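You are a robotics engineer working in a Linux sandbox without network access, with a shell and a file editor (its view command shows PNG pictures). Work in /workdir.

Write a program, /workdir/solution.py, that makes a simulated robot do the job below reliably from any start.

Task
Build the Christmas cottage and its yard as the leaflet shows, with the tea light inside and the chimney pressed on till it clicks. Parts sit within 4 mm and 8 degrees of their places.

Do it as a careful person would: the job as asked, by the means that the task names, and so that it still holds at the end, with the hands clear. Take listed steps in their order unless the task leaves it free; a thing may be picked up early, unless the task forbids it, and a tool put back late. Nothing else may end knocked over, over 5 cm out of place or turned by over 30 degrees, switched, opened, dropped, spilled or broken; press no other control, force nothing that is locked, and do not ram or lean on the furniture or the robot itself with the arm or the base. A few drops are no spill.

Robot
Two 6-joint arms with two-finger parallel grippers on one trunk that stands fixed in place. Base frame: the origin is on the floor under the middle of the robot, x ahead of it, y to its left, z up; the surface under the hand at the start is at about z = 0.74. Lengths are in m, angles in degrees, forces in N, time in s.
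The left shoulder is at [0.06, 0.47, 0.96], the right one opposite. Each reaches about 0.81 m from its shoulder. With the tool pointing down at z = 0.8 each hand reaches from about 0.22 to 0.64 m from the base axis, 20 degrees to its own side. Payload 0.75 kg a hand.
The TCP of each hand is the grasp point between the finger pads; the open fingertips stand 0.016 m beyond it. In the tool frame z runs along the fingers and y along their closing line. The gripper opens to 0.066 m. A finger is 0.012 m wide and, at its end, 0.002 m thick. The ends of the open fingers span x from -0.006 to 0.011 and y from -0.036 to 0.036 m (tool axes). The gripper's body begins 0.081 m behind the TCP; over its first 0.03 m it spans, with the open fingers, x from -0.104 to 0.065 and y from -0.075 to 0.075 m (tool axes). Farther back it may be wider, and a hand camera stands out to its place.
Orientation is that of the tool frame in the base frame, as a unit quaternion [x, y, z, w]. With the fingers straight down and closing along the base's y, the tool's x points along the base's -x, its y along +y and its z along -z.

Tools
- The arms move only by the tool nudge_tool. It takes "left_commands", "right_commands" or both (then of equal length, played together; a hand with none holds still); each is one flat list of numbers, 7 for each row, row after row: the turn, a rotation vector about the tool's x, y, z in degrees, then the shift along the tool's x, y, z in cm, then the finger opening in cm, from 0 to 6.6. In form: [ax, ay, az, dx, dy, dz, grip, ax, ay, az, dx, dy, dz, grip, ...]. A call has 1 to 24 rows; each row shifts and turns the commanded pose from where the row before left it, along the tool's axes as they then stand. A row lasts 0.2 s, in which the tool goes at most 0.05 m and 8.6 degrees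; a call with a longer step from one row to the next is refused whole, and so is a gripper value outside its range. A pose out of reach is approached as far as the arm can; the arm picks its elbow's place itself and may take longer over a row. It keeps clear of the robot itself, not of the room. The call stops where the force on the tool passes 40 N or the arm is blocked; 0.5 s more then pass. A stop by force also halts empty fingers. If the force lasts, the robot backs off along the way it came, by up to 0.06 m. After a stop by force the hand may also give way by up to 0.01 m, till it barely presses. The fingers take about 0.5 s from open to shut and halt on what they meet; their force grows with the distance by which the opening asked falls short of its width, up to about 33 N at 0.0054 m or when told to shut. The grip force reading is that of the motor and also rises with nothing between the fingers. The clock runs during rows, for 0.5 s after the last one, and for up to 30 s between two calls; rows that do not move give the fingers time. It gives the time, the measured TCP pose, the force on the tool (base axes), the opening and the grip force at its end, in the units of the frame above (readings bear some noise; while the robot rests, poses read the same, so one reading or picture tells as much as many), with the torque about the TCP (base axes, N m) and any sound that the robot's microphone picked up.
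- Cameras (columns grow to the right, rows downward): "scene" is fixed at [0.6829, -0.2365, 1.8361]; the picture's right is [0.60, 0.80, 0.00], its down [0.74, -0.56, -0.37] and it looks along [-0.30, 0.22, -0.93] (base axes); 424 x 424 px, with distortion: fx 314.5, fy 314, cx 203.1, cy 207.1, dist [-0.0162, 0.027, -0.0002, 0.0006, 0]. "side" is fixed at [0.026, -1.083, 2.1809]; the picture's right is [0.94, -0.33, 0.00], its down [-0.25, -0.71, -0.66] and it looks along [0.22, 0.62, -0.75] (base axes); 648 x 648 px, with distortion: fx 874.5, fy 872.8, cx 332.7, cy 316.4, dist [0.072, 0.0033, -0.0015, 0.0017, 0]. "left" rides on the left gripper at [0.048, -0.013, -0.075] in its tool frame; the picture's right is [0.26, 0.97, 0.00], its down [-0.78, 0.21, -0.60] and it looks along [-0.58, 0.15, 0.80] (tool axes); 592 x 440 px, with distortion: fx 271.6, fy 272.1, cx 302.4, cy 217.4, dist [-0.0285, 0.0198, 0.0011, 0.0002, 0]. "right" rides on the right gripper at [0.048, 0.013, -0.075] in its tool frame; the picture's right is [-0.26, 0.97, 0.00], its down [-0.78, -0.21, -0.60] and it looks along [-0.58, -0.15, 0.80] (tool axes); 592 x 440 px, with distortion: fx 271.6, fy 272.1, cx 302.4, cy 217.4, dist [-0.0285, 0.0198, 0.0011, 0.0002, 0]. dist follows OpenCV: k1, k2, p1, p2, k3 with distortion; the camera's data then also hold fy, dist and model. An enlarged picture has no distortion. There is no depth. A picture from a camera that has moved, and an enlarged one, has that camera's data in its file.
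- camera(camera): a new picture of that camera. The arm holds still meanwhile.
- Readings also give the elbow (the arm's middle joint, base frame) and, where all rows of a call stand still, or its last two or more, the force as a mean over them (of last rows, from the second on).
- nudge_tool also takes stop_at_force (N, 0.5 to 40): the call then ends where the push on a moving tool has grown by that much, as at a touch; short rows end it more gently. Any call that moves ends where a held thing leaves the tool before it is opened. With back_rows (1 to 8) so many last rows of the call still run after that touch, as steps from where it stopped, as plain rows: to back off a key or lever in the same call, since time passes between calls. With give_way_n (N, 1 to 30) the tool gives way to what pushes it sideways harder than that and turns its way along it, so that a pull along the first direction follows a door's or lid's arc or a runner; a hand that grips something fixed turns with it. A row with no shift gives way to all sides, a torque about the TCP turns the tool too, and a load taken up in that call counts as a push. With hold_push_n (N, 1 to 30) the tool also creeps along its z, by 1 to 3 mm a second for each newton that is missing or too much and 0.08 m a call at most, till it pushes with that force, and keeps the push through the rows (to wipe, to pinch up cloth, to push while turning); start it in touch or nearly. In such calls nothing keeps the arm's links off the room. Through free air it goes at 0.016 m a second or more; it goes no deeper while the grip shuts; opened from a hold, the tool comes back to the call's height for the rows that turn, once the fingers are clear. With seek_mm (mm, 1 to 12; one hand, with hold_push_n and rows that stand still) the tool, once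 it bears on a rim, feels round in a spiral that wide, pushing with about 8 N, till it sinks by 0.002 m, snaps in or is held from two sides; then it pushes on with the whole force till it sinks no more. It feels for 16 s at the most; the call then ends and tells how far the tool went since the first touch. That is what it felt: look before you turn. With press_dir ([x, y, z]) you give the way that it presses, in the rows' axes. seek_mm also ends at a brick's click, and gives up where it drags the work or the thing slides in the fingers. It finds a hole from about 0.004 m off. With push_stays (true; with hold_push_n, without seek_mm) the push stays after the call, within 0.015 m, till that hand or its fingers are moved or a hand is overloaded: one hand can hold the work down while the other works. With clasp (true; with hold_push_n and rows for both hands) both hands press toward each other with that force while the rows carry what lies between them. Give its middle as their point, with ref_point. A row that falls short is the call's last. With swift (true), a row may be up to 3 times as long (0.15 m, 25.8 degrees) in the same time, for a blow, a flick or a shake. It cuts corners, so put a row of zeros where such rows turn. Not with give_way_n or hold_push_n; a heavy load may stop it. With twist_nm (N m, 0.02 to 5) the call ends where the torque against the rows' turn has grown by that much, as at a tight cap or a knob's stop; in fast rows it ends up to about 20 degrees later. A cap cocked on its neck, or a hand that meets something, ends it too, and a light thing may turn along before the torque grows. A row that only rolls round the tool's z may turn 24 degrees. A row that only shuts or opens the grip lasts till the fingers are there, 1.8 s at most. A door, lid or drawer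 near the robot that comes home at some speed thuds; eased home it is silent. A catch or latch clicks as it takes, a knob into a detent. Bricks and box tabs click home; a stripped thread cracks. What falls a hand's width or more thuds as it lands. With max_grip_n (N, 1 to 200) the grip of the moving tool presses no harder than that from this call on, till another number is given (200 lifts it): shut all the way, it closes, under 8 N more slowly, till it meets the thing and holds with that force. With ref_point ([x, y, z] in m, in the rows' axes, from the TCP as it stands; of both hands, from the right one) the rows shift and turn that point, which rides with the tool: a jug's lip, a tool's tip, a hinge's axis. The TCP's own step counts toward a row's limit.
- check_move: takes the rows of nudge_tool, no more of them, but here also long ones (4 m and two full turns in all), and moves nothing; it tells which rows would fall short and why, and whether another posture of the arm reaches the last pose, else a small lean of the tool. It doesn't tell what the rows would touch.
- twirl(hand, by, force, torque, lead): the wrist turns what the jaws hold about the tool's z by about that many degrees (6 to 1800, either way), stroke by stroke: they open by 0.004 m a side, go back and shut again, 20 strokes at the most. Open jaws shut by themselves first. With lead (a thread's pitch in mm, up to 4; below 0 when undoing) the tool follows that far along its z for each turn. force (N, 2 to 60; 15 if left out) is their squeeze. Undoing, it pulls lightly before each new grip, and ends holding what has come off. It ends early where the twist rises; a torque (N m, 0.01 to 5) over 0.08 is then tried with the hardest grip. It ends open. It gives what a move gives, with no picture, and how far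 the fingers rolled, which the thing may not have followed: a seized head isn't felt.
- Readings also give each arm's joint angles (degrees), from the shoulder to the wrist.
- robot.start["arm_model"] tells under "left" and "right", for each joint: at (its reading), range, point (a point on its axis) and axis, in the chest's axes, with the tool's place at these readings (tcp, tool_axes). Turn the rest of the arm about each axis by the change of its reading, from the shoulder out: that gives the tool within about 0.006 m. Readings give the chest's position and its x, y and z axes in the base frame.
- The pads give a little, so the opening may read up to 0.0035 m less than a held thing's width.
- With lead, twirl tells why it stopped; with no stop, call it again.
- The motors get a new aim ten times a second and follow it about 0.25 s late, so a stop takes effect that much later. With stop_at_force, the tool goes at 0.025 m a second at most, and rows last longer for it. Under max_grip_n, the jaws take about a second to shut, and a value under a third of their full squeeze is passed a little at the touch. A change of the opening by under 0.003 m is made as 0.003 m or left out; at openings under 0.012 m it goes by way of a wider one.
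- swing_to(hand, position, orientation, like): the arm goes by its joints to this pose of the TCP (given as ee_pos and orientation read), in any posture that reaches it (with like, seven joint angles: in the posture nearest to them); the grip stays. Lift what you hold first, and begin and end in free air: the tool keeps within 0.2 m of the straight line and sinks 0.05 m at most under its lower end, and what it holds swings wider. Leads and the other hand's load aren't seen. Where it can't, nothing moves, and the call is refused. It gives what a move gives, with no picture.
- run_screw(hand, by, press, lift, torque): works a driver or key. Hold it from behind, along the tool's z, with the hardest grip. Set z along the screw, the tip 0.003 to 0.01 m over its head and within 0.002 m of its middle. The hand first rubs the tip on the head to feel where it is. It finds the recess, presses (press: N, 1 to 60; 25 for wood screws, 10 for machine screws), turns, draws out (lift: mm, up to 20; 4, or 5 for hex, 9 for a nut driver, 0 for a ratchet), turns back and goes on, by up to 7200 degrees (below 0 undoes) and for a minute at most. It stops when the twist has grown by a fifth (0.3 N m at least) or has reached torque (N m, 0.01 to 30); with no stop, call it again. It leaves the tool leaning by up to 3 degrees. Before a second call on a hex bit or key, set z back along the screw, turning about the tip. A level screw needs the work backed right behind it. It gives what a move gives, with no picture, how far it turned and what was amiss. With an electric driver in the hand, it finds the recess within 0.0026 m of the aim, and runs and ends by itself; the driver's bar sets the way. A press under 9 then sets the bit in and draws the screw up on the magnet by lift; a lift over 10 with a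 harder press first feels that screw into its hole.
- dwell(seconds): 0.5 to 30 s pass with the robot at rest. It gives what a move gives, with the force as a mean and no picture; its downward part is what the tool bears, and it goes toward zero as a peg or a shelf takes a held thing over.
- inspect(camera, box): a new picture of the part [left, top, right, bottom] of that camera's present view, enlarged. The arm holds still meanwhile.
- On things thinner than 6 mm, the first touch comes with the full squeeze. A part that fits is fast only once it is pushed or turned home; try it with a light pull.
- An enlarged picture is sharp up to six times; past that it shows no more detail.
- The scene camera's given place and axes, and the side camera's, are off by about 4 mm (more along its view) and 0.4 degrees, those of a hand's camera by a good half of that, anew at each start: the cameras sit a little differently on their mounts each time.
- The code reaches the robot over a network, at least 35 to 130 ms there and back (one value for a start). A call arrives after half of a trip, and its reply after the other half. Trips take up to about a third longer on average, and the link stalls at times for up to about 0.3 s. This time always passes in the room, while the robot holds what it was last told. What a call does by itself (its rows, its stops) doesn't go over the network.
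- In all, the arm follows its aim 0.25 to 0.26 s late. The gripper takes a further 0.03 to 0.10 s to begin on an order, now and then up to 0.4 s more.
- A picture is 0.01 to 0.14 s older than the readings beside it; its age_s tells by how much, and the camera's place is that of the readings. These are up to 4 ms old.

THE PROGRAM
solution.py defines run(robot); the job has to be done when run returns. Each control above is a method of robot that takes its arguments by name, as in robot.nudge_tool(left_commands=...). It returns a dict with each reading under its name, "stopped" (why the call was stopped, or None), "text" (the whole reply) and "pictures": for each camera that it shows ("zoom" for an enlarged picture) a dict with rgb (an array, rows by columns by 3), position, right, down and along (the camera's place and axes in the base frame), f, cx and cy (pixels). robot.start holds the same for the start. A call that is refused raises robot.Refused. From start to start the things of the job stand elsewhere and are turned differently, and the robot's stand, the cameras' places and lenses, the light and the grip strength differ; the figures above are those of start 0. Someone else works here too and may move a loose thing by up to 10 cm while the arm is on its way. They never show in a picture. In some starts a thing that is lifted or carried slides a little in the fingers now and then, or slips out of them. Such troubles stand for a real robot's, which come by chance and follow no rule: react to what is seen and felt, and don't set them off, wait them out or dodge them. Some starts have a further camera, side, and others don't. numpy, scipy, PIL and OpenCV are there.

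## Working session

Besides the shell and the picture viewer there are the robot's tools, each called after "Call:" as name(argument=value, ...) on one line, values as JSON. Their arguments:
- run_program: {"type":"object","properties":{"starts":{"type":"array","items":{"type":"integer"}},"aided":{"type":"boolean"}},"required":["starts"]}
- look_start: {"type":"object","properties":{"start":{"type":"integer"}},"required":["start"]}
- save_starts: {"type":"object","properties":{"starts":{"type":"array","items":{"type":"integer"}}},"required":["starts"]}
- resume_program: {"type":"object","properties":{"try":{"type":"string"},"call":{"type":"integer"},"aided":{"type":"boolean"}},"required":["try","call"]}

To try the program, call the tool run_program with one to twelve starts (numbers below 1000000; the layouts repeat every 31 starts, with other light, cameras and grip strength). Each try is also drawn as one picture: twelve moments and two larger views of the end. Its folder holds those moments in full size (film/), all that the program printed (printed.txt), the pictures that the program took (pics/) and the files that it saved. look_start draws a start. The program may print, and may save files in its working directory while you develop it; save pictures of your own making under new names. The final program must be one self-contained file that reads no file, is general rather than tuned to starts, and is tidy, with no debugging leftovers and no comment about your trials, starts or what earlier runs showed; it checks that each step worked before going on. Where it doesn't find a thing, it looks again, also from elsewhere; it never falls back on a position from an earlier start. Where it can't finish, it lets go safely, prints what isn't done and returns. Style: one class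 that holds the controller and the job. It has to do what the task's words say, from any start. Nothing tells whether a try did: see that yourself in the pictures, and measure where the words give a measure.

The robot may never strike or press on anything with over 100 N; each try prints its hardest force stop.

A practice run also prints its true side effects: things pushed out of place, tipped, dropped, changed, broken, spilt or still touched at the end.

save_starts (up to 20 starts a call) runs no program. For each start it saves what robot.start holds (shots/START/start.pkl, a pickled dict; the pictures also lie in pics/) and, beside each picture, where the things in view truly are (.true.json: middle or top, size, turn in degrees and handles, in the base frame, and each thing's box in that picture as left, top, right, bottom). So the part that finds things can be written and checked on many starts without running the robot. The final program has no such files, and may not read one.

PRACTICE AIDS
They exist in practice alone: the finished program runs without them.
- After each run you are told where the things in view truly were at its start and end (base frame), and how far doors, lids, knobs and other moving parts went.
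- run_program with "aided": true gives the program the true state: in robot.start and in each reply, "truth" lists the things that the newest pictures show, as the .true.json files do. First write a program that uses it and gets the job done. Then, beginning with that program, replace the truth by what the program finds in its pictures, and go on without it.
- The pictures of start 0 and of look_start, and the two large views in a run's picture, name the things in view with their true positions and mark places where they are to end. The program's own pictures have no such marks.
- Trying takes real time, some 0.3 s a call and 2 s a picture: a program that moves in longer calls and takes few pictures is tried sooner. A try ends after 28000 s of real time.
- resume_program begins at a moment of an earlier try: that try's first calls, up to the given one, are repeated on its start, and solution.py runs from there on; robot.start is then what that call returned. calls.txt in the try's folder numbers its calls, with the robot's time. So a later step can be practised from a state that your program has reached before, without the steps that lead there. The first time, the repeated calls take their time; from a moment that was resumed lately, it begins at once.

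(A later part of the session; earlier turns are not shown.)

View /workdir/v/a.png

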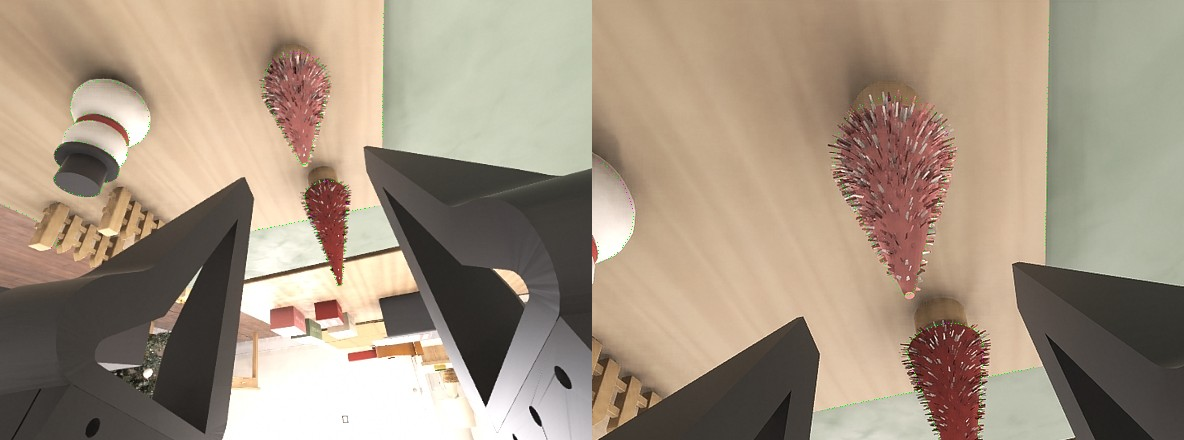

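```bash
cd /workdir && wc -l src/*.py dev/devkit.py && cat src/d_control.py
```

```text
   143 src/a_geom.py
   241 src/b_shapes.py
   319 src/c_vision.py
   419 src/d_control.py
   263 src/e_plan.py
   204 src/f_find.py
   195 src/g_handle.py
   226 src/h_job.py
    78 dev/devkit.py
  2088 total
# ---------------------------------------------------------------- the controller and the job

SAG = np.array([[0, 1.45, 0.45, 0, 0.1, 0], [0, 2, 1, 0, 0, 0]]) * DEG                  # at half a metre's reach, and per metre
PLAY = np.array([[0.16, 1.25, 0.4, 0.04, 0.15, 0.12], [0, 1.5, 0.3, 0, 0, 0]]) * DEG  # half the dead band, likewise
BREAKAWAY = np.array([0.15, 0.1, 0.3, 0.3, 0.4, 0.3]) * DEG                           # the step that takes up all the play
SCATTER = np.array([0.05, 0.17, 0.3, 0.1, 0.18, 0.1]) * DEG                           # of the lag, from move to move
STIFFNESS = np.array([43, 265, 227, 10, 37, 10])                                      # N m per radian
OFFSETS, STAND, LOCAL, MOUNT = (slice(start, start + 6) for start in range(0, 24, 6))
LOCAL_SPREAD = spread_of(1.0, 0.22)
ARM_SPREAD = linalg.block_diag(np.diag((np.array([1, 1.5, 1.5, 1.5, 2.5, 2.5]) * DEG) ** 2),
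                               spread_of(4, 0.4), LOCAL_SPREAD, spread_of(2.5, 0.25))
SEATED = spread_of((0.6, 0.6, 0.3), (0.7, 0.7, 1.5))
ROUGHLY = spread_of((12, 12, 0.4), (0.05, 0.05, 4))
WIDE = 0.066
TABLE_TOP = 0.74
FINEST = 0.28 * MM                                            # the size of a pixel past which enlarging is of no use
PADS = np.array([3, 0, 8]) * MM                               # the middle of the pads, in the tool frame
TABLE_GRID = np.stack(np.meshgrid(np.arange(0.1, 1.0, 0.005), np.arange(-0.9, 0.9, 0.005), [TABLE_TOP]), -1)[:, :, 0]
OUTLOOKS = [(0.45, 0.28, 0.42, 55, 12), (0.38, 0.16, 0.32, 70, 40), (0.57, 0.2, 0.34, 58, 30),  # x, y, distance, angles
            (0.38, 0.45, 0.33, 70, 0), (0.62, 0.42, 0.35, 58, 0)]
BENCH = fixture(box("hand", (-300, 165), (-620, 620), (790, 836), False))             # on which the arms stand
NOWHERE = flat(0, 0, -5000)
HANDOVER_COST, STOPOVER_COST = 5, 5
FLAT_FOOTED = ("tea light", "chimney", "roof")
TRIES = 4
ATTITUDES = Rotation.from_quat(np.random.default_rng(0).normal(size=(3000, 4))).as_matrix()


def grip_pose(point, depth, spin, tilt):
    """The tool's pose with a point that far from its fingertips. A positive tilt lowers the hand's camera."""
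    rotation = turn(Z * spin * DEG) @ turn(-Y * tilt * DEG) @ DOWN
    return pose(rotation, point - rotation @ [PADS[0], 0, 0.017 - depth])


def eye_pose(arm, target, distance, elevation, azimuth):
    """The tool's pose from which its camera sees a target past the fingers."""
    sight = turn(Z * azimuth * DEG) @ turn(Y * elevation * DEG) @ X
    rotation = turn(Z * (azimuth - 15 * SIDE[arm.hand]) * DEG) @ turn(Y * (elevation - 68) * DEG) @ DOWN
    return pose(rotation, target - sight * distance - rotation @ arm.lens[:3, 3])


def part(entry, holds, turns, spins=(0, 180), play=8, squeeze=200):
    """How a kind of part is handled, from millimetres and degrees.

    entry: how far over its seat it begins to go in; holds: where it may be taken, best first, each as x, z, its
    width there and the distance from the fingertips; turns: in how many ways round it fits; spins: from which
    sides it can be taken; play: the room that is left to each open finger.
    """
    tilts = [sign * tilt for tilt in (10, 20, 30, 45, 60, 75, 90, 105, 120, 135) for sign in (1, -1)] + [0]
    grips = [Record(pose=grip_pose(np.array([x, 0, z]) * MM, depth * MM, spin, tilt), width=width * MM,
                    opening=min((width + 2 * play) * MM, WIDE), cost=min(rank, 1) + ((tilt - 15) / 35) ** 2, rank=rank)
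             for rank, (x, z, width, depth) in enumerate(holds) for spin in ((0,) if turns > 4 else spins) for tilt in tilts]
    return Record(entry=entry * MM, grips=sorted(grips, key=lambda grip: grip.cost), turns=turns, round=turns > 4,
                  squeeze=squeeze)


def altered(record, **changes):
    return Record(**{**vars(record), **changes})


PARTS = {
    "post": part(15, [(0, 58, 18, 13), (0, 25, 18, 6)], 1, spins=(0, 90, 180, 270)),
    "gable": part(70, [(0, 88, 4, 13), (-20, 68, 4, 9), (20, 68, 4, 9)], 2),
    "window wall": part(70, [(0, 60, 4, 13), (-30, 62, 4, 9), (30, 62, 4, 9)], 2),
    "door wall": part(70, [(0, 63, 4, 13), (-30, 62, 4, 9), (30, 62, 4, 9)], 2),
    "roof": part(12, [(0, 55, 14, 6), (-35, 55, 14, 6), (35, 55, 14, 6)], 2),
    "fence": part(12, [(0, 23, 6, 13), (-28, 25, 9, 9), (28, 25, 9, 9)], 2),
    "tea light": part(5, [(0, 13.5, 38, 5), (0, 9, 38, 9)], 24, play=7, squeeze=12),
    "chimney": part(12, [(0, 28.5, 21, 7), (0, 13, 17, 5), (0, 6, 17, 5)], 24),
    "green tree": part(12, [(0, 66, 25, 9), (0, 38, 35, 8), (0, 88, 15, 8), (0, 6.5, 22, 8)], 24, play=10),
    "red tree": part(12, [(0, 52, 25, 9), (0, 30, 34, 8), (0, 71, 15, 8), (0, 6.5, 22, 8)], 24, play=10),
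    "pink tree": part(12, [(0, 40, 25, 9), (0, 25, 32, 6), (0, 58, 14, 6), (0, 6.5, 22, 8)], 24, play=10),
    "snowman": part(12, [(0, 39, 23, 10), (0, 15, 32, 8)], 24),
    "lamp": part(12, [(0, 76, 19, 11), (0, 7, 15, 5)], 24),
}
BOARDS = ("base", "board", "rack")
STOCK = {
    "rack": [*[(f"post {index + 1}", "post", (x, -110)) for index, x in enumerate((98, 32, -34, -100))],
             ("gable 1", "gable", (-85, 10)), ("gable 2", "gable", (-85, 85)),
             ("door wall", "door wall", (-65, -50)), ("window wall", "window wall", (65, -50))],
    "board": [("snowman", "snowman", BOARD_HOLES["snowman"]), ("lamp", "lamp", BOARD_HOLES["lamp"]),
              ("fence 1", "fence", (75, -50)), ("fence 2", "fence", (75, -105))],
}
LOOSE = ("roof", "green tree", "pink tree", "red tree", "tea light", "chimney")
STEPS = [                                                     # in the leaflet's order: the part, on what it goes, and where
    *[(f"post {index + 1}", "base", flat(x, y, 0, 90 * index)) for index, (x, y) in enumerate(SOCKETS)],
    ("tea light", "base", flat(0, 35)),
    ("gable 1", "base", flat(53, 35, 0, 90)), ("gable 2", "base", flat(-53, 35, 0, 90)),
    ("window wall", "base", flat(0, 72)), ("door wall", "base", flat(0, -2)),
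    ("roof", "base", flat(0, 35, 62)), ("chimney", "roof", flat(0, 0, 60.5)),
    *[(name, "base", flat(*spot)) for name, spot in YARD_HOLES.items()],
    ("fence 1", "base", flat(-58, -86)), ("fence 2", "base", flat(58, -86)),
]


def stances(kind):
    """The ways in which a thing may rest: rotations, and for each how deep it sits in a hole."""
    if kind in BOARDS + ("roof",):
        ways = [(yaw, 0, 0, 0) for yaw in range(0, 360, 10)]
    else:
        spins, sink = ((0,) if PARTS[kind].round else (0, 90, 180, 270)), -SHAPES[kind].skin[:, 2].min()
        ways = [(yaw, tilt, spin, 0) for yaw in range(0, 360, 20) for tilt in (45, 90, 104, 135) for spin in spins]
        ways += [(yaw, tilt, 0, depth) for yaw in range(0, 360, 360 if PARTS[kind].round else 15)
                 for tilt, depth in ((0, 0), (0, sink), (180, 0))]
    ways = np.array(ways, float)
    return Rotation.from_euler("ZXZ", ways[:, :3], degrees=True).as_matrix(), ways[:, 3]


def ways_round(frame, turns):
    """The poses that a part with that much symmetry can't be told from; a round one's first has its y axis level."""
    start = np.arctan2(frame[2, 1], frame[2, 0]) / DEG if turns > 4 else 0
    return [frame @ flat(0, 0, 0, start + 360 * index / turns) for index in range(turns)]


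def difference(kind, first, second):
    """The twist from one pose of a thing to another, apart from what its symmetry hides."""
    if kind in PARTS and PARTS[kind].round:
        return np.r_[second[:3, 3] - first[:3, 3], turn_of(tip_over(first[:3, 2], second[:3, 2]))]
    return min((twist_between(frame, second) for frame in ways_round(first, PARTS[kind].turns if kind in PARTS else 1)), key=norm)


def backed(tool, distance):
    return shifted(tool, -distance * tool[:3, 2])


def skin_of(item):
    return carry(item.pose, item.shape.skin)


def middle_of(item):
    return carry(item.pose, item.shape.middle)


class Trouble(Exception):
    """A step did not work."""


class Builder:
    """Keeps one joint estimate of the arms' errors and of all things' poses, and builds the kit by it."""

    def __init__(self, robot):
        self.robot, self.spread, self.things, self.fixed, self.arms = robot, np.zeros((0, 0)), {}, [], {}
        self.moment, self.clicked = 0, False
        for hand in SIDE:
            self.arms[hand] = Record(hand=hand, slot=self.allot(ARM_SPREAD), error=np.zeros(24), joints=None, grip=WIDE, load=None)
        self.scene = Record(slot=self.allot(spread_of(6, 0.4)), error=np.zeros(6))
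        self.read(robot.start)
        for hand, arm in self.arms.items():
            self.restart(arm)
            arm.lens = inverse(tool_at(hand, arm.joints)) @ view_of(robot.start["pictures"][hand]).pose

    # ------------------------------------------------------------ the estimate

    def allot(self, spread):
        start = len(self.spread)
        self.spread = linalg.block_diag(self.spread, spread)
        return slice(start, len(self.spread))

    def add(self, name, kind, frame, spread, parent=None):
        item = self.things[name] = thing(kind, frame, name)
        item.slot, item.holder, item.sure, item.done = self.allot(spread), None, parent is not None, False
        self.put(item, frame, spread, parent)
        return item

    def rebind(self, item, slopes, spread):
        """From now on the item's error is these slopes times the other errors, plus one of its own."""
        rows = slopes @ self.spread
        self.spread[item.slot], self.spread[:, item.slot] = rows, rows.T
        self.spread[item.slot, item.slot] = rows @ slopes.T + spread

    def put(self, item, frame, spread, parent=None):
        """Notes that the item stands there, as far as its parent stands where it is thought to."""
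        self.rebind(item, self.slopes(parent, frame[:3, 3]), spread)
        item.pose, item.parent = frame, parent

    def loosen(self, item, spread):
        """Allows for a move of the item, and with it of all that stands on it."""
        slopes = np.zeros((len(self.spread), 6))
        for other in self.things.values():
            carrier = other
            while carrier and carrier is not item:
                carrier = carrier.parent
            if carrier:
                slopes[other.slot] = lever(other.pose[:3, 3] - item.pose[:3, 3])
        self.spread += slopes @ spread @ slopes.T

    def slopes(self, body, point):
        """How the errors move a thing, an arm's tool or nothing, as a twist at that point."""
        result = np.zeros((6, len(self.spread)))
        if body is None:
            return result
        if hasattr(body, "hand"):
            _, points, axes = chain(body.hand, body.joints + body.error[OFFSETS])
            result[:, body.slot.start:body.slot.start + 18] = np.c_[
                np.c_[np.cross(axes, point - points), axes].T, lever(point - points[0]), lever(point - body.tool[:3, 3])]
            return result
        result = self.slopes(body.holder, point)
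        if body.slot:
            result[:, body.slot] = lever(point - body.pose[:3, 3]) @ both(body.holder.tool[:3, :3] if body.holder else np.eye(3))
        return result

    def camera_slopes(self, shot, point):
        result = self.slopes(shot.arm, point)
        reach = lever(point - shot.views[0].pose[:3, 3])
        if shot.arm:
            result[:, shot.arm.slot.stop - 6:shot.arm.slot.stop] = reach @ both(shot.arm.tool[:3, :3])
        else:
            result[:, self.scene.slot] = reach
        return result

    def correct(self, slopes, expected, change, left):
        """Takes in a measurement: it changed something that had covariance `expected`, and `left` remains."""
        gain = self.spread @ slopes.T @ np.linalg.inv(expected)
        self.spread -= gain @ (expected - left) @ gain.T
        self.spread = (self.spread + self.spread.T) / 2
        change = gain @ change
        for body in [*self.arms.values(), self.scene]:
            body.error = body.error + change[body.slot]
        for item in self.things.values():
            if item.holder:
                item.hold = twisted(item.hold, difference(item.kind, item.hold, twisted(item.hold, change[item.slot])))
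            else:
                item.pose = twisted(item.pose, change[item.slot])
        self.refresh()

    def stand(self, arm):
        foot = pose(None, shoulder(arm.hand))
        return twisted(foot, arm.error[STAND]) @ inverse(foot)

    def true_tool(self, arm, joints):
        return twisted(self.stand(arm) @ tool_at(arm.hand, joints + arm.error[OFFSETS]), arm.error[LOCAL])

    def joints_to(self, arm, tool):
        """What the joints read when the tool truly is there, or None where it can't be."""
        joints = joints_for(arm.hand, inverse(self.stand(arm)) @ twisted(tool, -arm.error[LOCAL]))
        return None if joints is None else joints - arm.error[OFFSETS]

    def refresh(self):
        for arm in self.arms.values():
            arm.tool = self.true_tool(arm, arm.joints)
            if arm.load:
                arm.load.pose = arm.tool @ arm.load.hold

    def note_joints(self, arm, reading):
        """Takes in a pose reading. What was known of the arm's local error fades as it moves on."""
        joints = joints_for(arm.hand, reading)
        if arm.joints is not None:
            keep = np.exp(-norm(joints - arm.joints) / 0.8)
            local = slice(arm.slot.start + LOCAL.start, arm.slot.start + LOCAL.stop)
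            arm.error[LOCAL] *= keep
            self.spread[local] *= keep
            self.spread[:, local] *= keep
            self.spread[local, local] += (1 - keep ** 2) * LOCAL_SPREAD
        arm.joints = joints

    def read(self, reply):
        for hand, arm in self.arms.items():
            self.note_joints(arm, pose(Rotation.from_quat(reply[hand + "_orientation"]).as_matrix(), reply[hand + "_ee_pos"]))
            arm.opening = reply[hand + "_opening"]
        self.moment += 1
        self.clicked |= any(sound in reply["text"] for sound in ("snap", "click"))
        self.refresh()
        return reply

    # ------------------------------------------------------------ looking

    def shoot(self, camera, box=None):
        reply = self.robot.inspect(camera=camera, box=box) if box else self.robot.camera(camera=camera)
        view = view_of(reply["pictures"]["zoom" if box else camera])
        shot = Record(camera=camera, arm=self.arms.get(camera), views=[view], given=view.pose, moment=self.moment)
        if shot.arm:
            self.note_joints(shot.arm, view.pose @ inverse(shot.arm.lens))
            self.refresh()
        return self.aimed(shot)

    def aimed(self, shot):
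        """Gives the shot's views the camera's pose and the hands' poses as they are now thought to have been."""
        for view in shot.views:
            if not shot.arm:
                view.pose = twisted(shot.given, self.scene.error)
            if shot.moment == self.moment:
                view.hands = [piece for arm in self.arms.values() for piece in (
                    fingers(arm.tool, arm.opening) if arm is shot.arm else arm_things(arm.hand, arm.tool, arm.opening))]
                if shot.arm:
                    view.pose = shot.arm.tool @ twisted(shot.arm.lens, shot.arm.error[MOUNT])
        return shot

    def enlarge(self, shot, points):
        """Adds an enlarged picture of those points to the shot."""
        view = shot.views[0]
        pixels = np.clip(project(view, points), 0, view.size - 1)
        finest = FINEST * view.focal[0] / norm(points.mean(0) - view.pose[:3, 3])
        size = view.size * np.clip(((np.ptp(pixels, axis=0) + 24) / view.size).max(), np.clip(finest, 1 / 6, 1), 1)
        corner = np.clip((pixels.min(0) + pixels.max(0) - size) / 2, 0, view.size - size)
        shot.views += self.shoot(shot.camera, [int(edge) for edge in (*corner, *(corner + size))]).views
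        return self.aimed(shot)

    def others(self, *spared):
        """The room and all things but these."""
        return [item for item in [*self.things.values(), *self.fixed] if not any(item is other for other in spared)]

    def fit(self, shot, targets, others=None):
        """Finds the edges of some things in the shot, near where they are expected."""
        others, views = others or self.others(*targets), self.aimed(shot).views
        slopes = np.vstack([self.slopes(item, item.pose[:3, 3]) - self.camera_slopes(shot, item.pose[:3, 3])
                            for item in targets])
        expected = slopes @ self.spread @ slopes.T + np.kron(np.eye(len(targets)), spread_of(0.15, 0.1))
        start = search(views[0], others, targets, expected)
        start = align(views[:1], others, targets, expected, start, (7, 4)).change
        result = align(views, others, targets, expected, start, (5, 2.5) if len(views) > 1 else (2.5,))
        result.slopes, result.expected, result.share = slopes, expected, (result.found + 4) / (result.seen + 4)
        return result

    def observe(self, shot, targets, others=None):
        """Corrects the estimate by the things that show where expected; gives the share of their edges that is found."""
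        shares, whole = {}, 0
        while targets:
            result = self.fit(shot, targets, others)
            shares.update({item.name: share for item, share, seen in zip(targets, result.share, result.seen) if seen >= 12})
            amiss, whole = result.share < 0.48, max(whole, result.seen.sum())
            if not amiss.any() and result.found.sum() >= max(15, 0.35 * whole):
                self.correct(result.slopes, result.expected, result.change, result.spread)
                self.aimed(shot)
                return shares
            targets = [item for item, bad, seen in zip(targets, amiss, result.seen) if amiss.any() and seen and not bad]
        return dict.fromkeys(shares, 0)

    def calibrate(self, arm):
        """Finds how the hand's camera sits, from the open fingertips in its picture."""
        shot = self.shoot(arm.hand)
        shot.moment, shot.views[0].hands = None, []
        tips = [thing(kind, arm.tool @ pose(None, side * Y * arm.opening / 2))
                for kind, side in (("fingertip", 1), ("other fingertip", -1))]
        for tip in tips:
            tip.holder, tip.slot = arm, None
        self.observe(shot, tips, [thing("backdrop", arm.tool)])

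    # ------------------------------------------------------------ moving

    def send(self, arm, aims, rest=0, **options):
        """Plays one row for each of these joint aims, then some that stand still."""
        rows = []
        for joints in aims:
            step = inverse(arm.command) @ tool_at(arm.hand, joints)
            rows.append(np.round(np.r_[turn_of(step[:3, :3]) / DEG, step[:3, 3] * 100], 2))
            arm.command, arm.aim = arm.command @ pose(turn(rows[-1][:3] * DEG), rows[-1][3:] / 100), joints
        rows = [[*map(float, row), round(arm.grip * 100, 2)] for row in rows + [np.zeros(6)] * rest]
        for start in range(0, len(rows), 24):
            reply = self.read(self.robot.nudge_tool(**{arm.hand + "_commands": sum(rows[start:start + 24], [])}, **options))
            if reply["stopped"]:
                self.restart(arm)
                break
        for other in self.arms.values():
            if other.load and other.opening < 1 * MM:
                item = self.unload(other, spread_of(20, 20))
                item.sure, item.pose = False, pose(item.pose[:3, :3], [*item.pose[:2, 3], TABLE_TOP])
                raise Trouble(f"the {item.name} slipped out of the fingers")
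        return reply

    def unload(self, arm, spread, parent=None):
        item = arm.load
        item.holder = arm.load = None
        self.put(item, item.pose, spread, parent)
        return item

    def restart(self, arm):
        """At the start and after a stop, the robot's command is about where the tool is."""
        arm.aim, arm.command = arm.joints, tool_at(arm.hand, arm.joints)
        arm.bias, arm.doubt, arm.synced = np.zeros(6), np.full(6, DEG ** 2), False

    def swing(self, arm, goal):
        """Takes the arm through free air to a pose, after which the robot's command is exactly known."""
        joints = joints_for(arm.hand, goal)
        self.read(self.robot.swing_to(hand=arm.hand, position=goal[:3, 3].tolist(), like=np.insert(joints / DEG, 2, 0).tolist(),
                                      orientation=Rotation.from_matrix(goal[:3, :3]).as_quat().tolist()))
        arm.aim, arm.command, arm.bias, arm.synced = joints, goal, np.zeros(6), True

    def follow(self, arm, path, pace=0.035, rest=1, free=True, **options):
        """Takes the joints' readings along a path, making up for their sag and play; in free air it learns the rest."""
        aims, aim, last, first = [], arm.aim, arm.joints, arm.joints
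        for joints in path:
            reach = [1, norm((chain(arm.hand, joints)[1][4] - shoulder(arm.hand))[:2]) - 0.5]
            way = np.clip((joints - last) / BREAKAWAY, -1, 1)
            goal = joints - arm.bias - reach @ SAG + way * (reach @ PLAY)
            step = twist_between(tool_at(arm.hand, aim), tool_at(arm.hand, goal))
            count = int(max(norm(step[:3]) / pace, norm(step[3:]) / (7 * DEG), norm(goal - aim) / (12 * DEG))) + 1
            aims += [aim + (goal - aim) * (index + 1) / count for index in range(count)]
            aim, last = goal, joints
        reply = self.send(arm, aims, rest, **options)
        if free and not reply["stopped"]:
            arm.doubt += (0.2 * SCATTER) ** 2 + 4 * SCATTER ** 2 * min(norm(last - first), 1)
            gain = arm.doubt / (arm.doubt + SCATTER ** 2 + ((1 - np.abs(way)) * (reach @ PLAY)) ** 2)
            arm.bias, arm.doubt = arm.bias + gain * (arm.joints - last), arm.doubt * (1 - gain)
        return reply

    def line(self, arm, start, goal, pace=0.03):
        """The joints' readings along a straight line of the tool."""
        step = twist_between(start, goal)
        count = int(max(norm(step[:3]) / pace, norm(step[3:]) / (6.5 * DEG))) + 1
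        path = [self.joints_to(arm, between(start, goal, (index + 1) / count)) for index in range(count)]
        if any(joints is None for joints in path):
            raise Trouble("a place is out of reach")
        return path

    def move(self, arm, goal, pace=0.03, **options):
        return self.follow(arm, self.line(arm, arm.tool, goal, pace), pace * 1.15, **options)

    def press(self, arm, start, force):
        """Bears down with about that force more than at the aim `start`, and with none sideways."""
        tool, points, axes = chain(arm.hand, arm.joints)
        goal = start - force * np.cross(axes, carry(tool, PADS) - points)[:, 2] / STIFFNESS
        count = int(norm(twist_between(arm.command, tool_at(arm.hand, goal))[:3]) / 0.005) + 1
        return self.send(arm, [arm.aim + (goal - arm.aim) * (index + 1) / count for index in range(count)], 1)

    def set_grip(self, arm, opening, **options):
        arm.grip = float(np.clip(opening, 0, WIDE))
        return self.send(arm, [], 3, **options)
```

```bash
cd /workdir && cat src/e_plan.py
```

```text
    # ------------------------------------------------------------ planning ways

    def partner(self, arm):
        return next(other for other in self.arms.values() if other is not arm)

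    def strain(self, arm, tool):
        """How awkward a posture is: infinite where the arm can't take it."""
        joints = self.joints_to(arm, tool)
        if joints is None or np.any(joints < JOINT_LOW + 6 * DEG) or np.any(joints > JOINT_HIGH - 6 * DEG):
            return np.inf
        _, _, elbow, roll, wrist, _ = joints / DEG
        if elbow < 26 or wrist < 12 or abs(roll) > 120:
            return np.inf
        return (max(55 - elbow, 0) / 20) ** 2 + (max(35 - wrist, 0) / 20) ** 2

    def bulk(self, arm, tool):
        """The arm with its load, were its tool there."""
        load = [thing(arm.load.kind, tool @ arm.load.hold)] if arm.load else []
        return arm_things(arm.hand, tool, max(arm.opening, arm.grip)) + load

    def obstacles(self, arm):
        other = self.partner(arm)
        return self.others(arm.load) + arm_things(other.hand, other.tool, other.opening)

    def passable(self, arm, path, margin):
        """Whether a path keeps a margin from everything; near its ends the margin is less."""
        obstacles, tools = self.obstacles(arm), [self.true_tool(arm, joints) for joints in path]
        gone = np.cumsum([0] + [norm(twist_between(*pair) * [1, 1, 1, 0.12, 0.12, 0.12]) for pair in zip(tools, tools[1:])])
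        ends = [max(gap(self.bulk(arm, tool), obstacles, margin), 0) - 3 * MM for tool in (tools[0], tools[-1])]
        needed = np.minimum(margin, np.minimum(ends[0] + 0.2 * gone, ends[1] + 0.2 * (gone[-1] - gone)))
        return all(gap(self.bulk(arm, tool), obstacles, need) >= need for tool, need in zip(tools, needed) if need > 0)

    def raised(self, arm, tool, height):
        """The way up to a height, drawn in toward the shoulder as far as the reach demands."""
        inward, path = unit((shoulder(arm.hand) - tool[:3, 3]) * [1, 1, 0]), []
        while tool[2, 3] < height:
            tool = shifted(tool, 0.02 * Z)
            options = [shifted(tool, inward * step) for step in np.arange(0, 0.05, 0.004)]
            tool = next((option for option in options if self.strain(arm, option) < np.inf), None)
            if tool is None:
                break
            path.append(self.joints_to(arm, tool))
        return path

    def route(self, arm, goal, margin):
        """A free path of the joints to a pose of the tool, or None."""
        rest = self.joints_to(arm, self.rest_pose(arm))
        for detour in ([], [rest]):
            for height in (0, 0.88, 0.93, 0.98, 1.03, 1.08):
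                path = [arm.joints] + self.raised(arm, arm.tool, height)
                last = self.raised(arm, goal, height)[::-1] + [self.joints_to(arm, goal)]
                for joints in detour + last[:1]:
                    span = joints - path[-1]
                    count = int(max(norm(span[:3]) / (3 * DEG), norm(span[3:]) / (6 * DEG))) + 1
                    path += [path[-1] + span * (index + 1) / count for index in range(count)]
                if self.passable(arm, path + last[1:], margin):
                    return path[1:] + last[1:]
        return None

    def rest_pose(self, arm):
        return pose(DOWN, [0.25, 0.36 * SIDE[arm.hand], 1.04])

    def travel(self, arm, goal, alone=False, room=()):
        """Takes the tool to a pose. The other arm makes way if it is near the path, or near these further poses."""
        if self.joints_to(arm, goal) is None:
            raise Trouble("a place is out of reach")
        other = self.partner(arm)
        path = self.route(arm, goal, 0.025)
        if not alone and (not path or any(gap(self.bulk(arm, tool), self.bulk(other, other.tool), 0.03) < 0.03
                                          for tool in (goal, *room))):
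            with suppress(Trouble):
                self.travel(other, self.rest_pose(other), alone=True)
            path = self.route(arm, goal, 0.025)
        for margin in (0.02, 0.012, 0.005):
            path = path or self.route(arm, goal, margin)
        if not path:
            raise Trouble("there is no free way")
        if self.follow(arm, path, rest=2)["stopped"]:
            raise Trouble("the arm was stopped on its way")

    def settle(self, arm, goal, slack, tries=4):
        """Corrects the tool till its pads are within some slack of their goal."""
        for _ in range(tries):
            error = lever(arm.tool[:3, :3] @ PADS) @ twist_between(arm.tool, goal)
            if norm(error[:3]) < slack and norm(error[3:]) < 1.5 * DEG:
                break
            self.move(arm, goal)

    def viewpoints(self, arm, items, target, distance, axis=None, busy=(), elevation=35):
        """Poses from which a hand sees some things, if it can be along a level axis, each with its cost."""
        rows = np.vstack([np.c_[carry(item.pose, item.shape.patches[::4, :3]), item.shape.patches[::4, 3:6] @ item.pose[:3, :3].T]
                          for item in items])
        choices, views = [], []
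        for azimuth in range(0, 360, 15):
            askew = 0 if axis is None else 2 * (1 - abs(turn(Z * azimuth * DEG)[:, 0] @ unit(axis * [1, 1, 0])))
            for slope in (25, 35, 47, 60):
                for scale in (1, 1.3):
                    tool = eye_pose(arm, target, distance * scale, slope, azimuth)
                    choices.append((self.strain(arm, tool) + askew + ((slope - elevation) / 35) ** 2 + 2 * (scale - 1), tool))
        others = self.others(*map(self.things.get, {item.name for item in items})) + list(busy)
        for cost, tool in sorted(choices, key=lambda choice: choice[0]):
            if cost >= min([view.cost + 1.5 for view in views] + [12]):
                break
            if gap(arm_things(arm.hand, tool, WIDE), others + items, 0.03) >= 0.03:
                eye = (tool @ arm.lens)[:3, 3]
                rays = rows[:, :3] - eye
                weight = np.maximum(-(unit(rays) * rows[:, 3:]).sum(1), 0) / (0.02 + norm(rows[:, :3] - target))
                hidden = np.average(cast(others, eye, unit(rays))[0] < norm(rays) - 2 * MM, weights=weight + 1e-12)
                views.append(Record(arm=arm, tool=tool, cost=cost + 6 * hidden))
        return views

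    def watch_from(self, views, alone=False):
        """Takes a hand to the best of these viewpoints to which there is a way. Gives its arm, or None."""
        for view in sorted(views, key=lambda view: view.cost)[:8]:
            if not alone or self.route(view.arm, view.tool, 0.02):
                view.arm.grip = WIDE
                self.travel(view.arm, view.tool, alone)
                return view.arm
        return None

    # ------------------------------------------------------------ planning grips

    def held_grip(self, item):
        return altered(item.grip, pose=inverse(item.hold))

    def easiest(self, arm, item, frames, grip, rise, bound=np.inf):
        """Of several poses of a part, the one that is easiest to reach with this grip, as a link of a plan, or None.

        Where the open fingers have no room, a narrower opening is tried.
        """
        obstacles, best = self.others(item), None
        tools = [(frame, frame @ grip.pose) for frame in frames]
        choices = [(self.strain(arm, tool) + (1 + tool[2, 2]) + 4 * tool[2, 1] ** 2, frame, tool)
                   for frame, tool in tools if tool[2, 2] < 0.05 and abs(tool[2, 1]) < 0.5]
        for effort, frame, tool in sorted(choices, key=lambda choice: choice[0]):
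            if effort >= bound:
                break
            effort += self.strain(arm, shifted(tool, rise * Z))
            for cost, opening in ((effort, grip.opening), (effort + 1, grip.width + 9 * MM)):
                for height in (0.003 if item.holder else 0, 0.015, 0.04):
                    if cost < bound:
                        pieces = arm_things(arm.hand, shifted(tool, height * Z), opening)
                        far = gap(pieces[2:], obstacles + [moved(item, frame)], 0.03)
                        near = min(gap(pieces[:2], obstacles, 0.007), 2 * gap(pieces[:2], [moved(item, frame)], 0.004)) if far > 0.008 else 0
                        cost += (1 - near / 0.007) ** 2 + 2 * (1 - far / 0.03) ** 2 if near > 0.001 else np.inf
                if cost < bound:
                    bound, best = cost, Record(arm=arm, grip=grip, frame=frame, opening=opening, cost=cost)
        return best

    def free_places(self, item, around, margin):
        """Upright poses of a part on level ground and away from other things, those nearest to a point first."""
        table, supports = self.fixed[0].shape.solids[0], self.fixed[:1] + [self.things[name] for name in BOARDS]
        places = TABLE_GRID[::5, ::5].reshape(-1, 3)
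        places = places[np.all((places > table.low + 0.06)[:, :2] & (places < table.high - 0.06)[:, :2], 1)]
        heights = ground(supports, places[:, None] + lattice((X, 1), (Y, 1)) * item.shape.radius)
        places = np.c_[places[:, :2], heights[:, 0]][np.ptp(heights, axis=1) < MM]
        for place in places[np.argsort(norm(places[:, :2] - around[:2]))]:
            probe = [moved(item, pose(None, place + (0.004 - item.shape.skin[:, 2].min()) * Z))]
            if gap(probe, supports, 0.003) >= 0.003 and gap(probe, self.others(item, *supports), margin) >= margin:
                yield shifted(probe[0].pose, -0.004 * Z)

    def stopovers(self, item):
        """Where a part can be stood to be taken anew, on level ground or in a free hole: what bears it, and its pose."""
        if item.kind in FLAT_FOOTED:
            return [(None, frame) for around in ([0.3, -0.05], [0.3, 0.05], [0.42, 0], [0.36, -0.25], [0.36, 0.25])
                    for frame in islice(self.free_places(item, np.array(around), 0.02), 1)]
        holes = [(self.things[name], self.things[name].pose @ flat(*spot)) for name, spots in
                 (("base", YARD_HOLES), ("board", BOARD_HOLES)) for spot in spots.values() if item.kind in spots]
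        return [(board, frame) for board, frame in holes if norm(frame[:3, 3] - item.pose[:3, 3]) > 0.01
                and gap([moved(item, frame)], self.others(item, board, self.fixed[0]), 0.005) >= 0.005]

    def meeting(self, item, giver, taker):
        """How one hand can pass a part to the other: the cost, the part's pose and the taker's grip, or None."""
        def hand(link, grip, back, opening):
            pieces = arm_things(link.arm.hand, backed(grip, back), opening)
            return pieces[:3] + pieces[4:]

        first, choices = giver.grip.pose, []
        for spin in range(0, 360, 30 if PARTS[item.kind].round else 360):
            second = flat(0, 0, 0, spin) @ taker.grip.pose
            room = 0.015 * (first[:3, 2] @ second[:3, 2] < 0.55)
            for back in (0, 0.015, 0.035):
                if room > 0.004:
                    room = gap(hand(giver, first, 0, giver.grip.width), hand(taker, second, back, taker.grip.opening), room)
                if room > 0.004:
                    room = gap(hand(giver, first, back, giver.grip.opening), hand(taker, second, 0, taker.grip.width), room)
            if room > 0.004:
                choices.append((4 * (1 - room / 0.015) ** 2, second))
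        best, obstacles = None, self.others(item)
        for cramp, second in sorted(choices, key=lambda choice: choice[0])[:3]:
            pairs = ((giver.arm, first), (taker.arm, second))
            merit = sum(ATTITUDES @ grip[:3, 2] @ [0.25, -0.5 * SIDE[arm.hand], -0.83] for arm, grip in pairs)
            for attitude in ATTITUDES[np.argsort(-merit)[:25]]:
                for place in ((0.33, 0, 1.0), (0.28, 0, 0.93), (0.4, 0, 1.05), (0.33, -0.15, 0.98), (0.33, 0.15, 1.02)):
                    frame = pose(attitude, place - attitude @ item.shape.middle)
                    cost = cramp + sum(self.strain(arm, backed(frame @ grip, back)) for arm, grip in pairs for back in (0, 0.06))
                    if cost < (best.cost - 0.1 if best else np.inf):
                        bodies = [arm_things(arm.hand, frame @ grip, WIDE) for arm, grip in pairs]
                        if (gap(bodies[0] + bodies[1] + [moved(item, frame)], obstacles, 0.03) >= 0.03
                                and gap(bodies[0][2:], bodies[1][2:], 0.025) >= 0.025):
                            best = Record(cost=cost, frame=frame, grip=altered(taker.grip, pose=second))
        return best

    def plan(self, item, goals, rise, care=1.0):
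        """The next step in taking a part to one of some poses, or None.

        That is one grip for the whole way, or the first of some grips by the hands in turn, or a grip with which
        the part is stood somewhere else and taken anew. `care` tells how much a good last grip is worth.
        """
        kind, arms = PARTS[item.kind], list(self.arms.values())
        held = item.holder and Record(arm=item.holder, cost=0, grip=self.held_grip(item))
        choices = [(arm, grip) for grip in kind.grips for arm in arms]
        source = Record(frames=ways_round(item.pose, kind.turns if kind.round else 1), rise=0.04, links={})
        goal, meetings = Record(frames=goals, rise=rise, links={}), {}

        def link(place, arm, grip):
            if held and place is source:
                return held
            if (arm.hand, id(grip)) not in place.links:
                place.links[arm.hand, id(grip)] = self.easiest(arm, item, place.frames, grip, place.rise, 12)
            return place.links[arm.hand, id(grip)]

        def direct(first, second, weight, best):
            for arm, grip in [(held.arm, held.grip)] if held and first is source else choices:
                cost = weight * grip.cost
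                start = cost < best.cost and link(first, arm, grip)
                end = start and cost + start.cost < best.cost and link(second, arm, grip)
                if end and cost + start.cost + end.cost < best.cost:
                    best = Record(start=start, end=end, meeting=None, stopover=False, cost=cost + start.cost + end.cost)
            return best

        def passing(giver, taker):
            if (id(giver), id(taker)) not in meetings:
                meetings[id(giver), id(taker)] = self.meeting(item, giver, taker)
            return meetings[id(giver), id(taker)]

        best = direct(source, goal, care, Record(start=None, cost=np.inf))
        if best.start and (held or best.cost < HANDOVER_COST + 1):
            return best
        starts = [held] if held else list(filter(None, (link(source, *choice) for choice in choices)))
        ends = list(filter(None, (link(goal, arm, grip) for arm, grip in choices if starts and care * grip.cost < 6)))
        for board, frame in self.stopovers(item) if ends else ():
            stop, toll = Record(frames=ways_round(frame, 12), rise=0.04, links={}), STOPOVER_COST + 2 * bool(board)
            there = direct(source, stop, 1 if board else 0.2, Record(start=None, cost=best.cost - toll))
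            onward = there.start and direct(stop, goal, care, Record(start=None, cost=best.cost - toll - there.cost))
            if onward and onward.start:
                best = altered(there, stopover=True, board=board, cost=toll + there.cost + onward.cost)
        chains = [(start, end) for start in starts for end in ends if start.arm is not end.arm]
        aids = {arm.hand: [Record(arm=self.partner(arm), grip=grip) for grip in kind.grips if abs(grip.pose[2, 2]) < 0.6]
                for arm in arms}
        chains += [(start, aid, end) for start in sorted(starts, key=lambda start: start.cost)[:4]
                   for end in sorted((end for end in ends if end.arm is start.arm), key=lambda end: end.cost + end.grip.cost)[:3]
                   for aid in aids[start.arm.hand]]
        costs = [links[0].cost + HANDOVER_COST * (len(links) - 1) + links[-1].cost + care * links[-1].grip.cost for links in chains]
        for cost, links in sorted(zip(costs, chains), key=lambda chain: chain[0]):
            if cost > best.cost - 0.5 or len(meetings) > 3000:
                break
            for giver, taker in zip(links, links[1:]):
                cost = cost + passing(giver, taker).cost if cost < best.cost and passing(giver, taker) else np.inf
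            if cost < best.cost:
                best = Record(start=links[0], end=links[-1], meeting=passing(*links[:2]), stopover=False, cost=cost)
        return best if best.start else None
```

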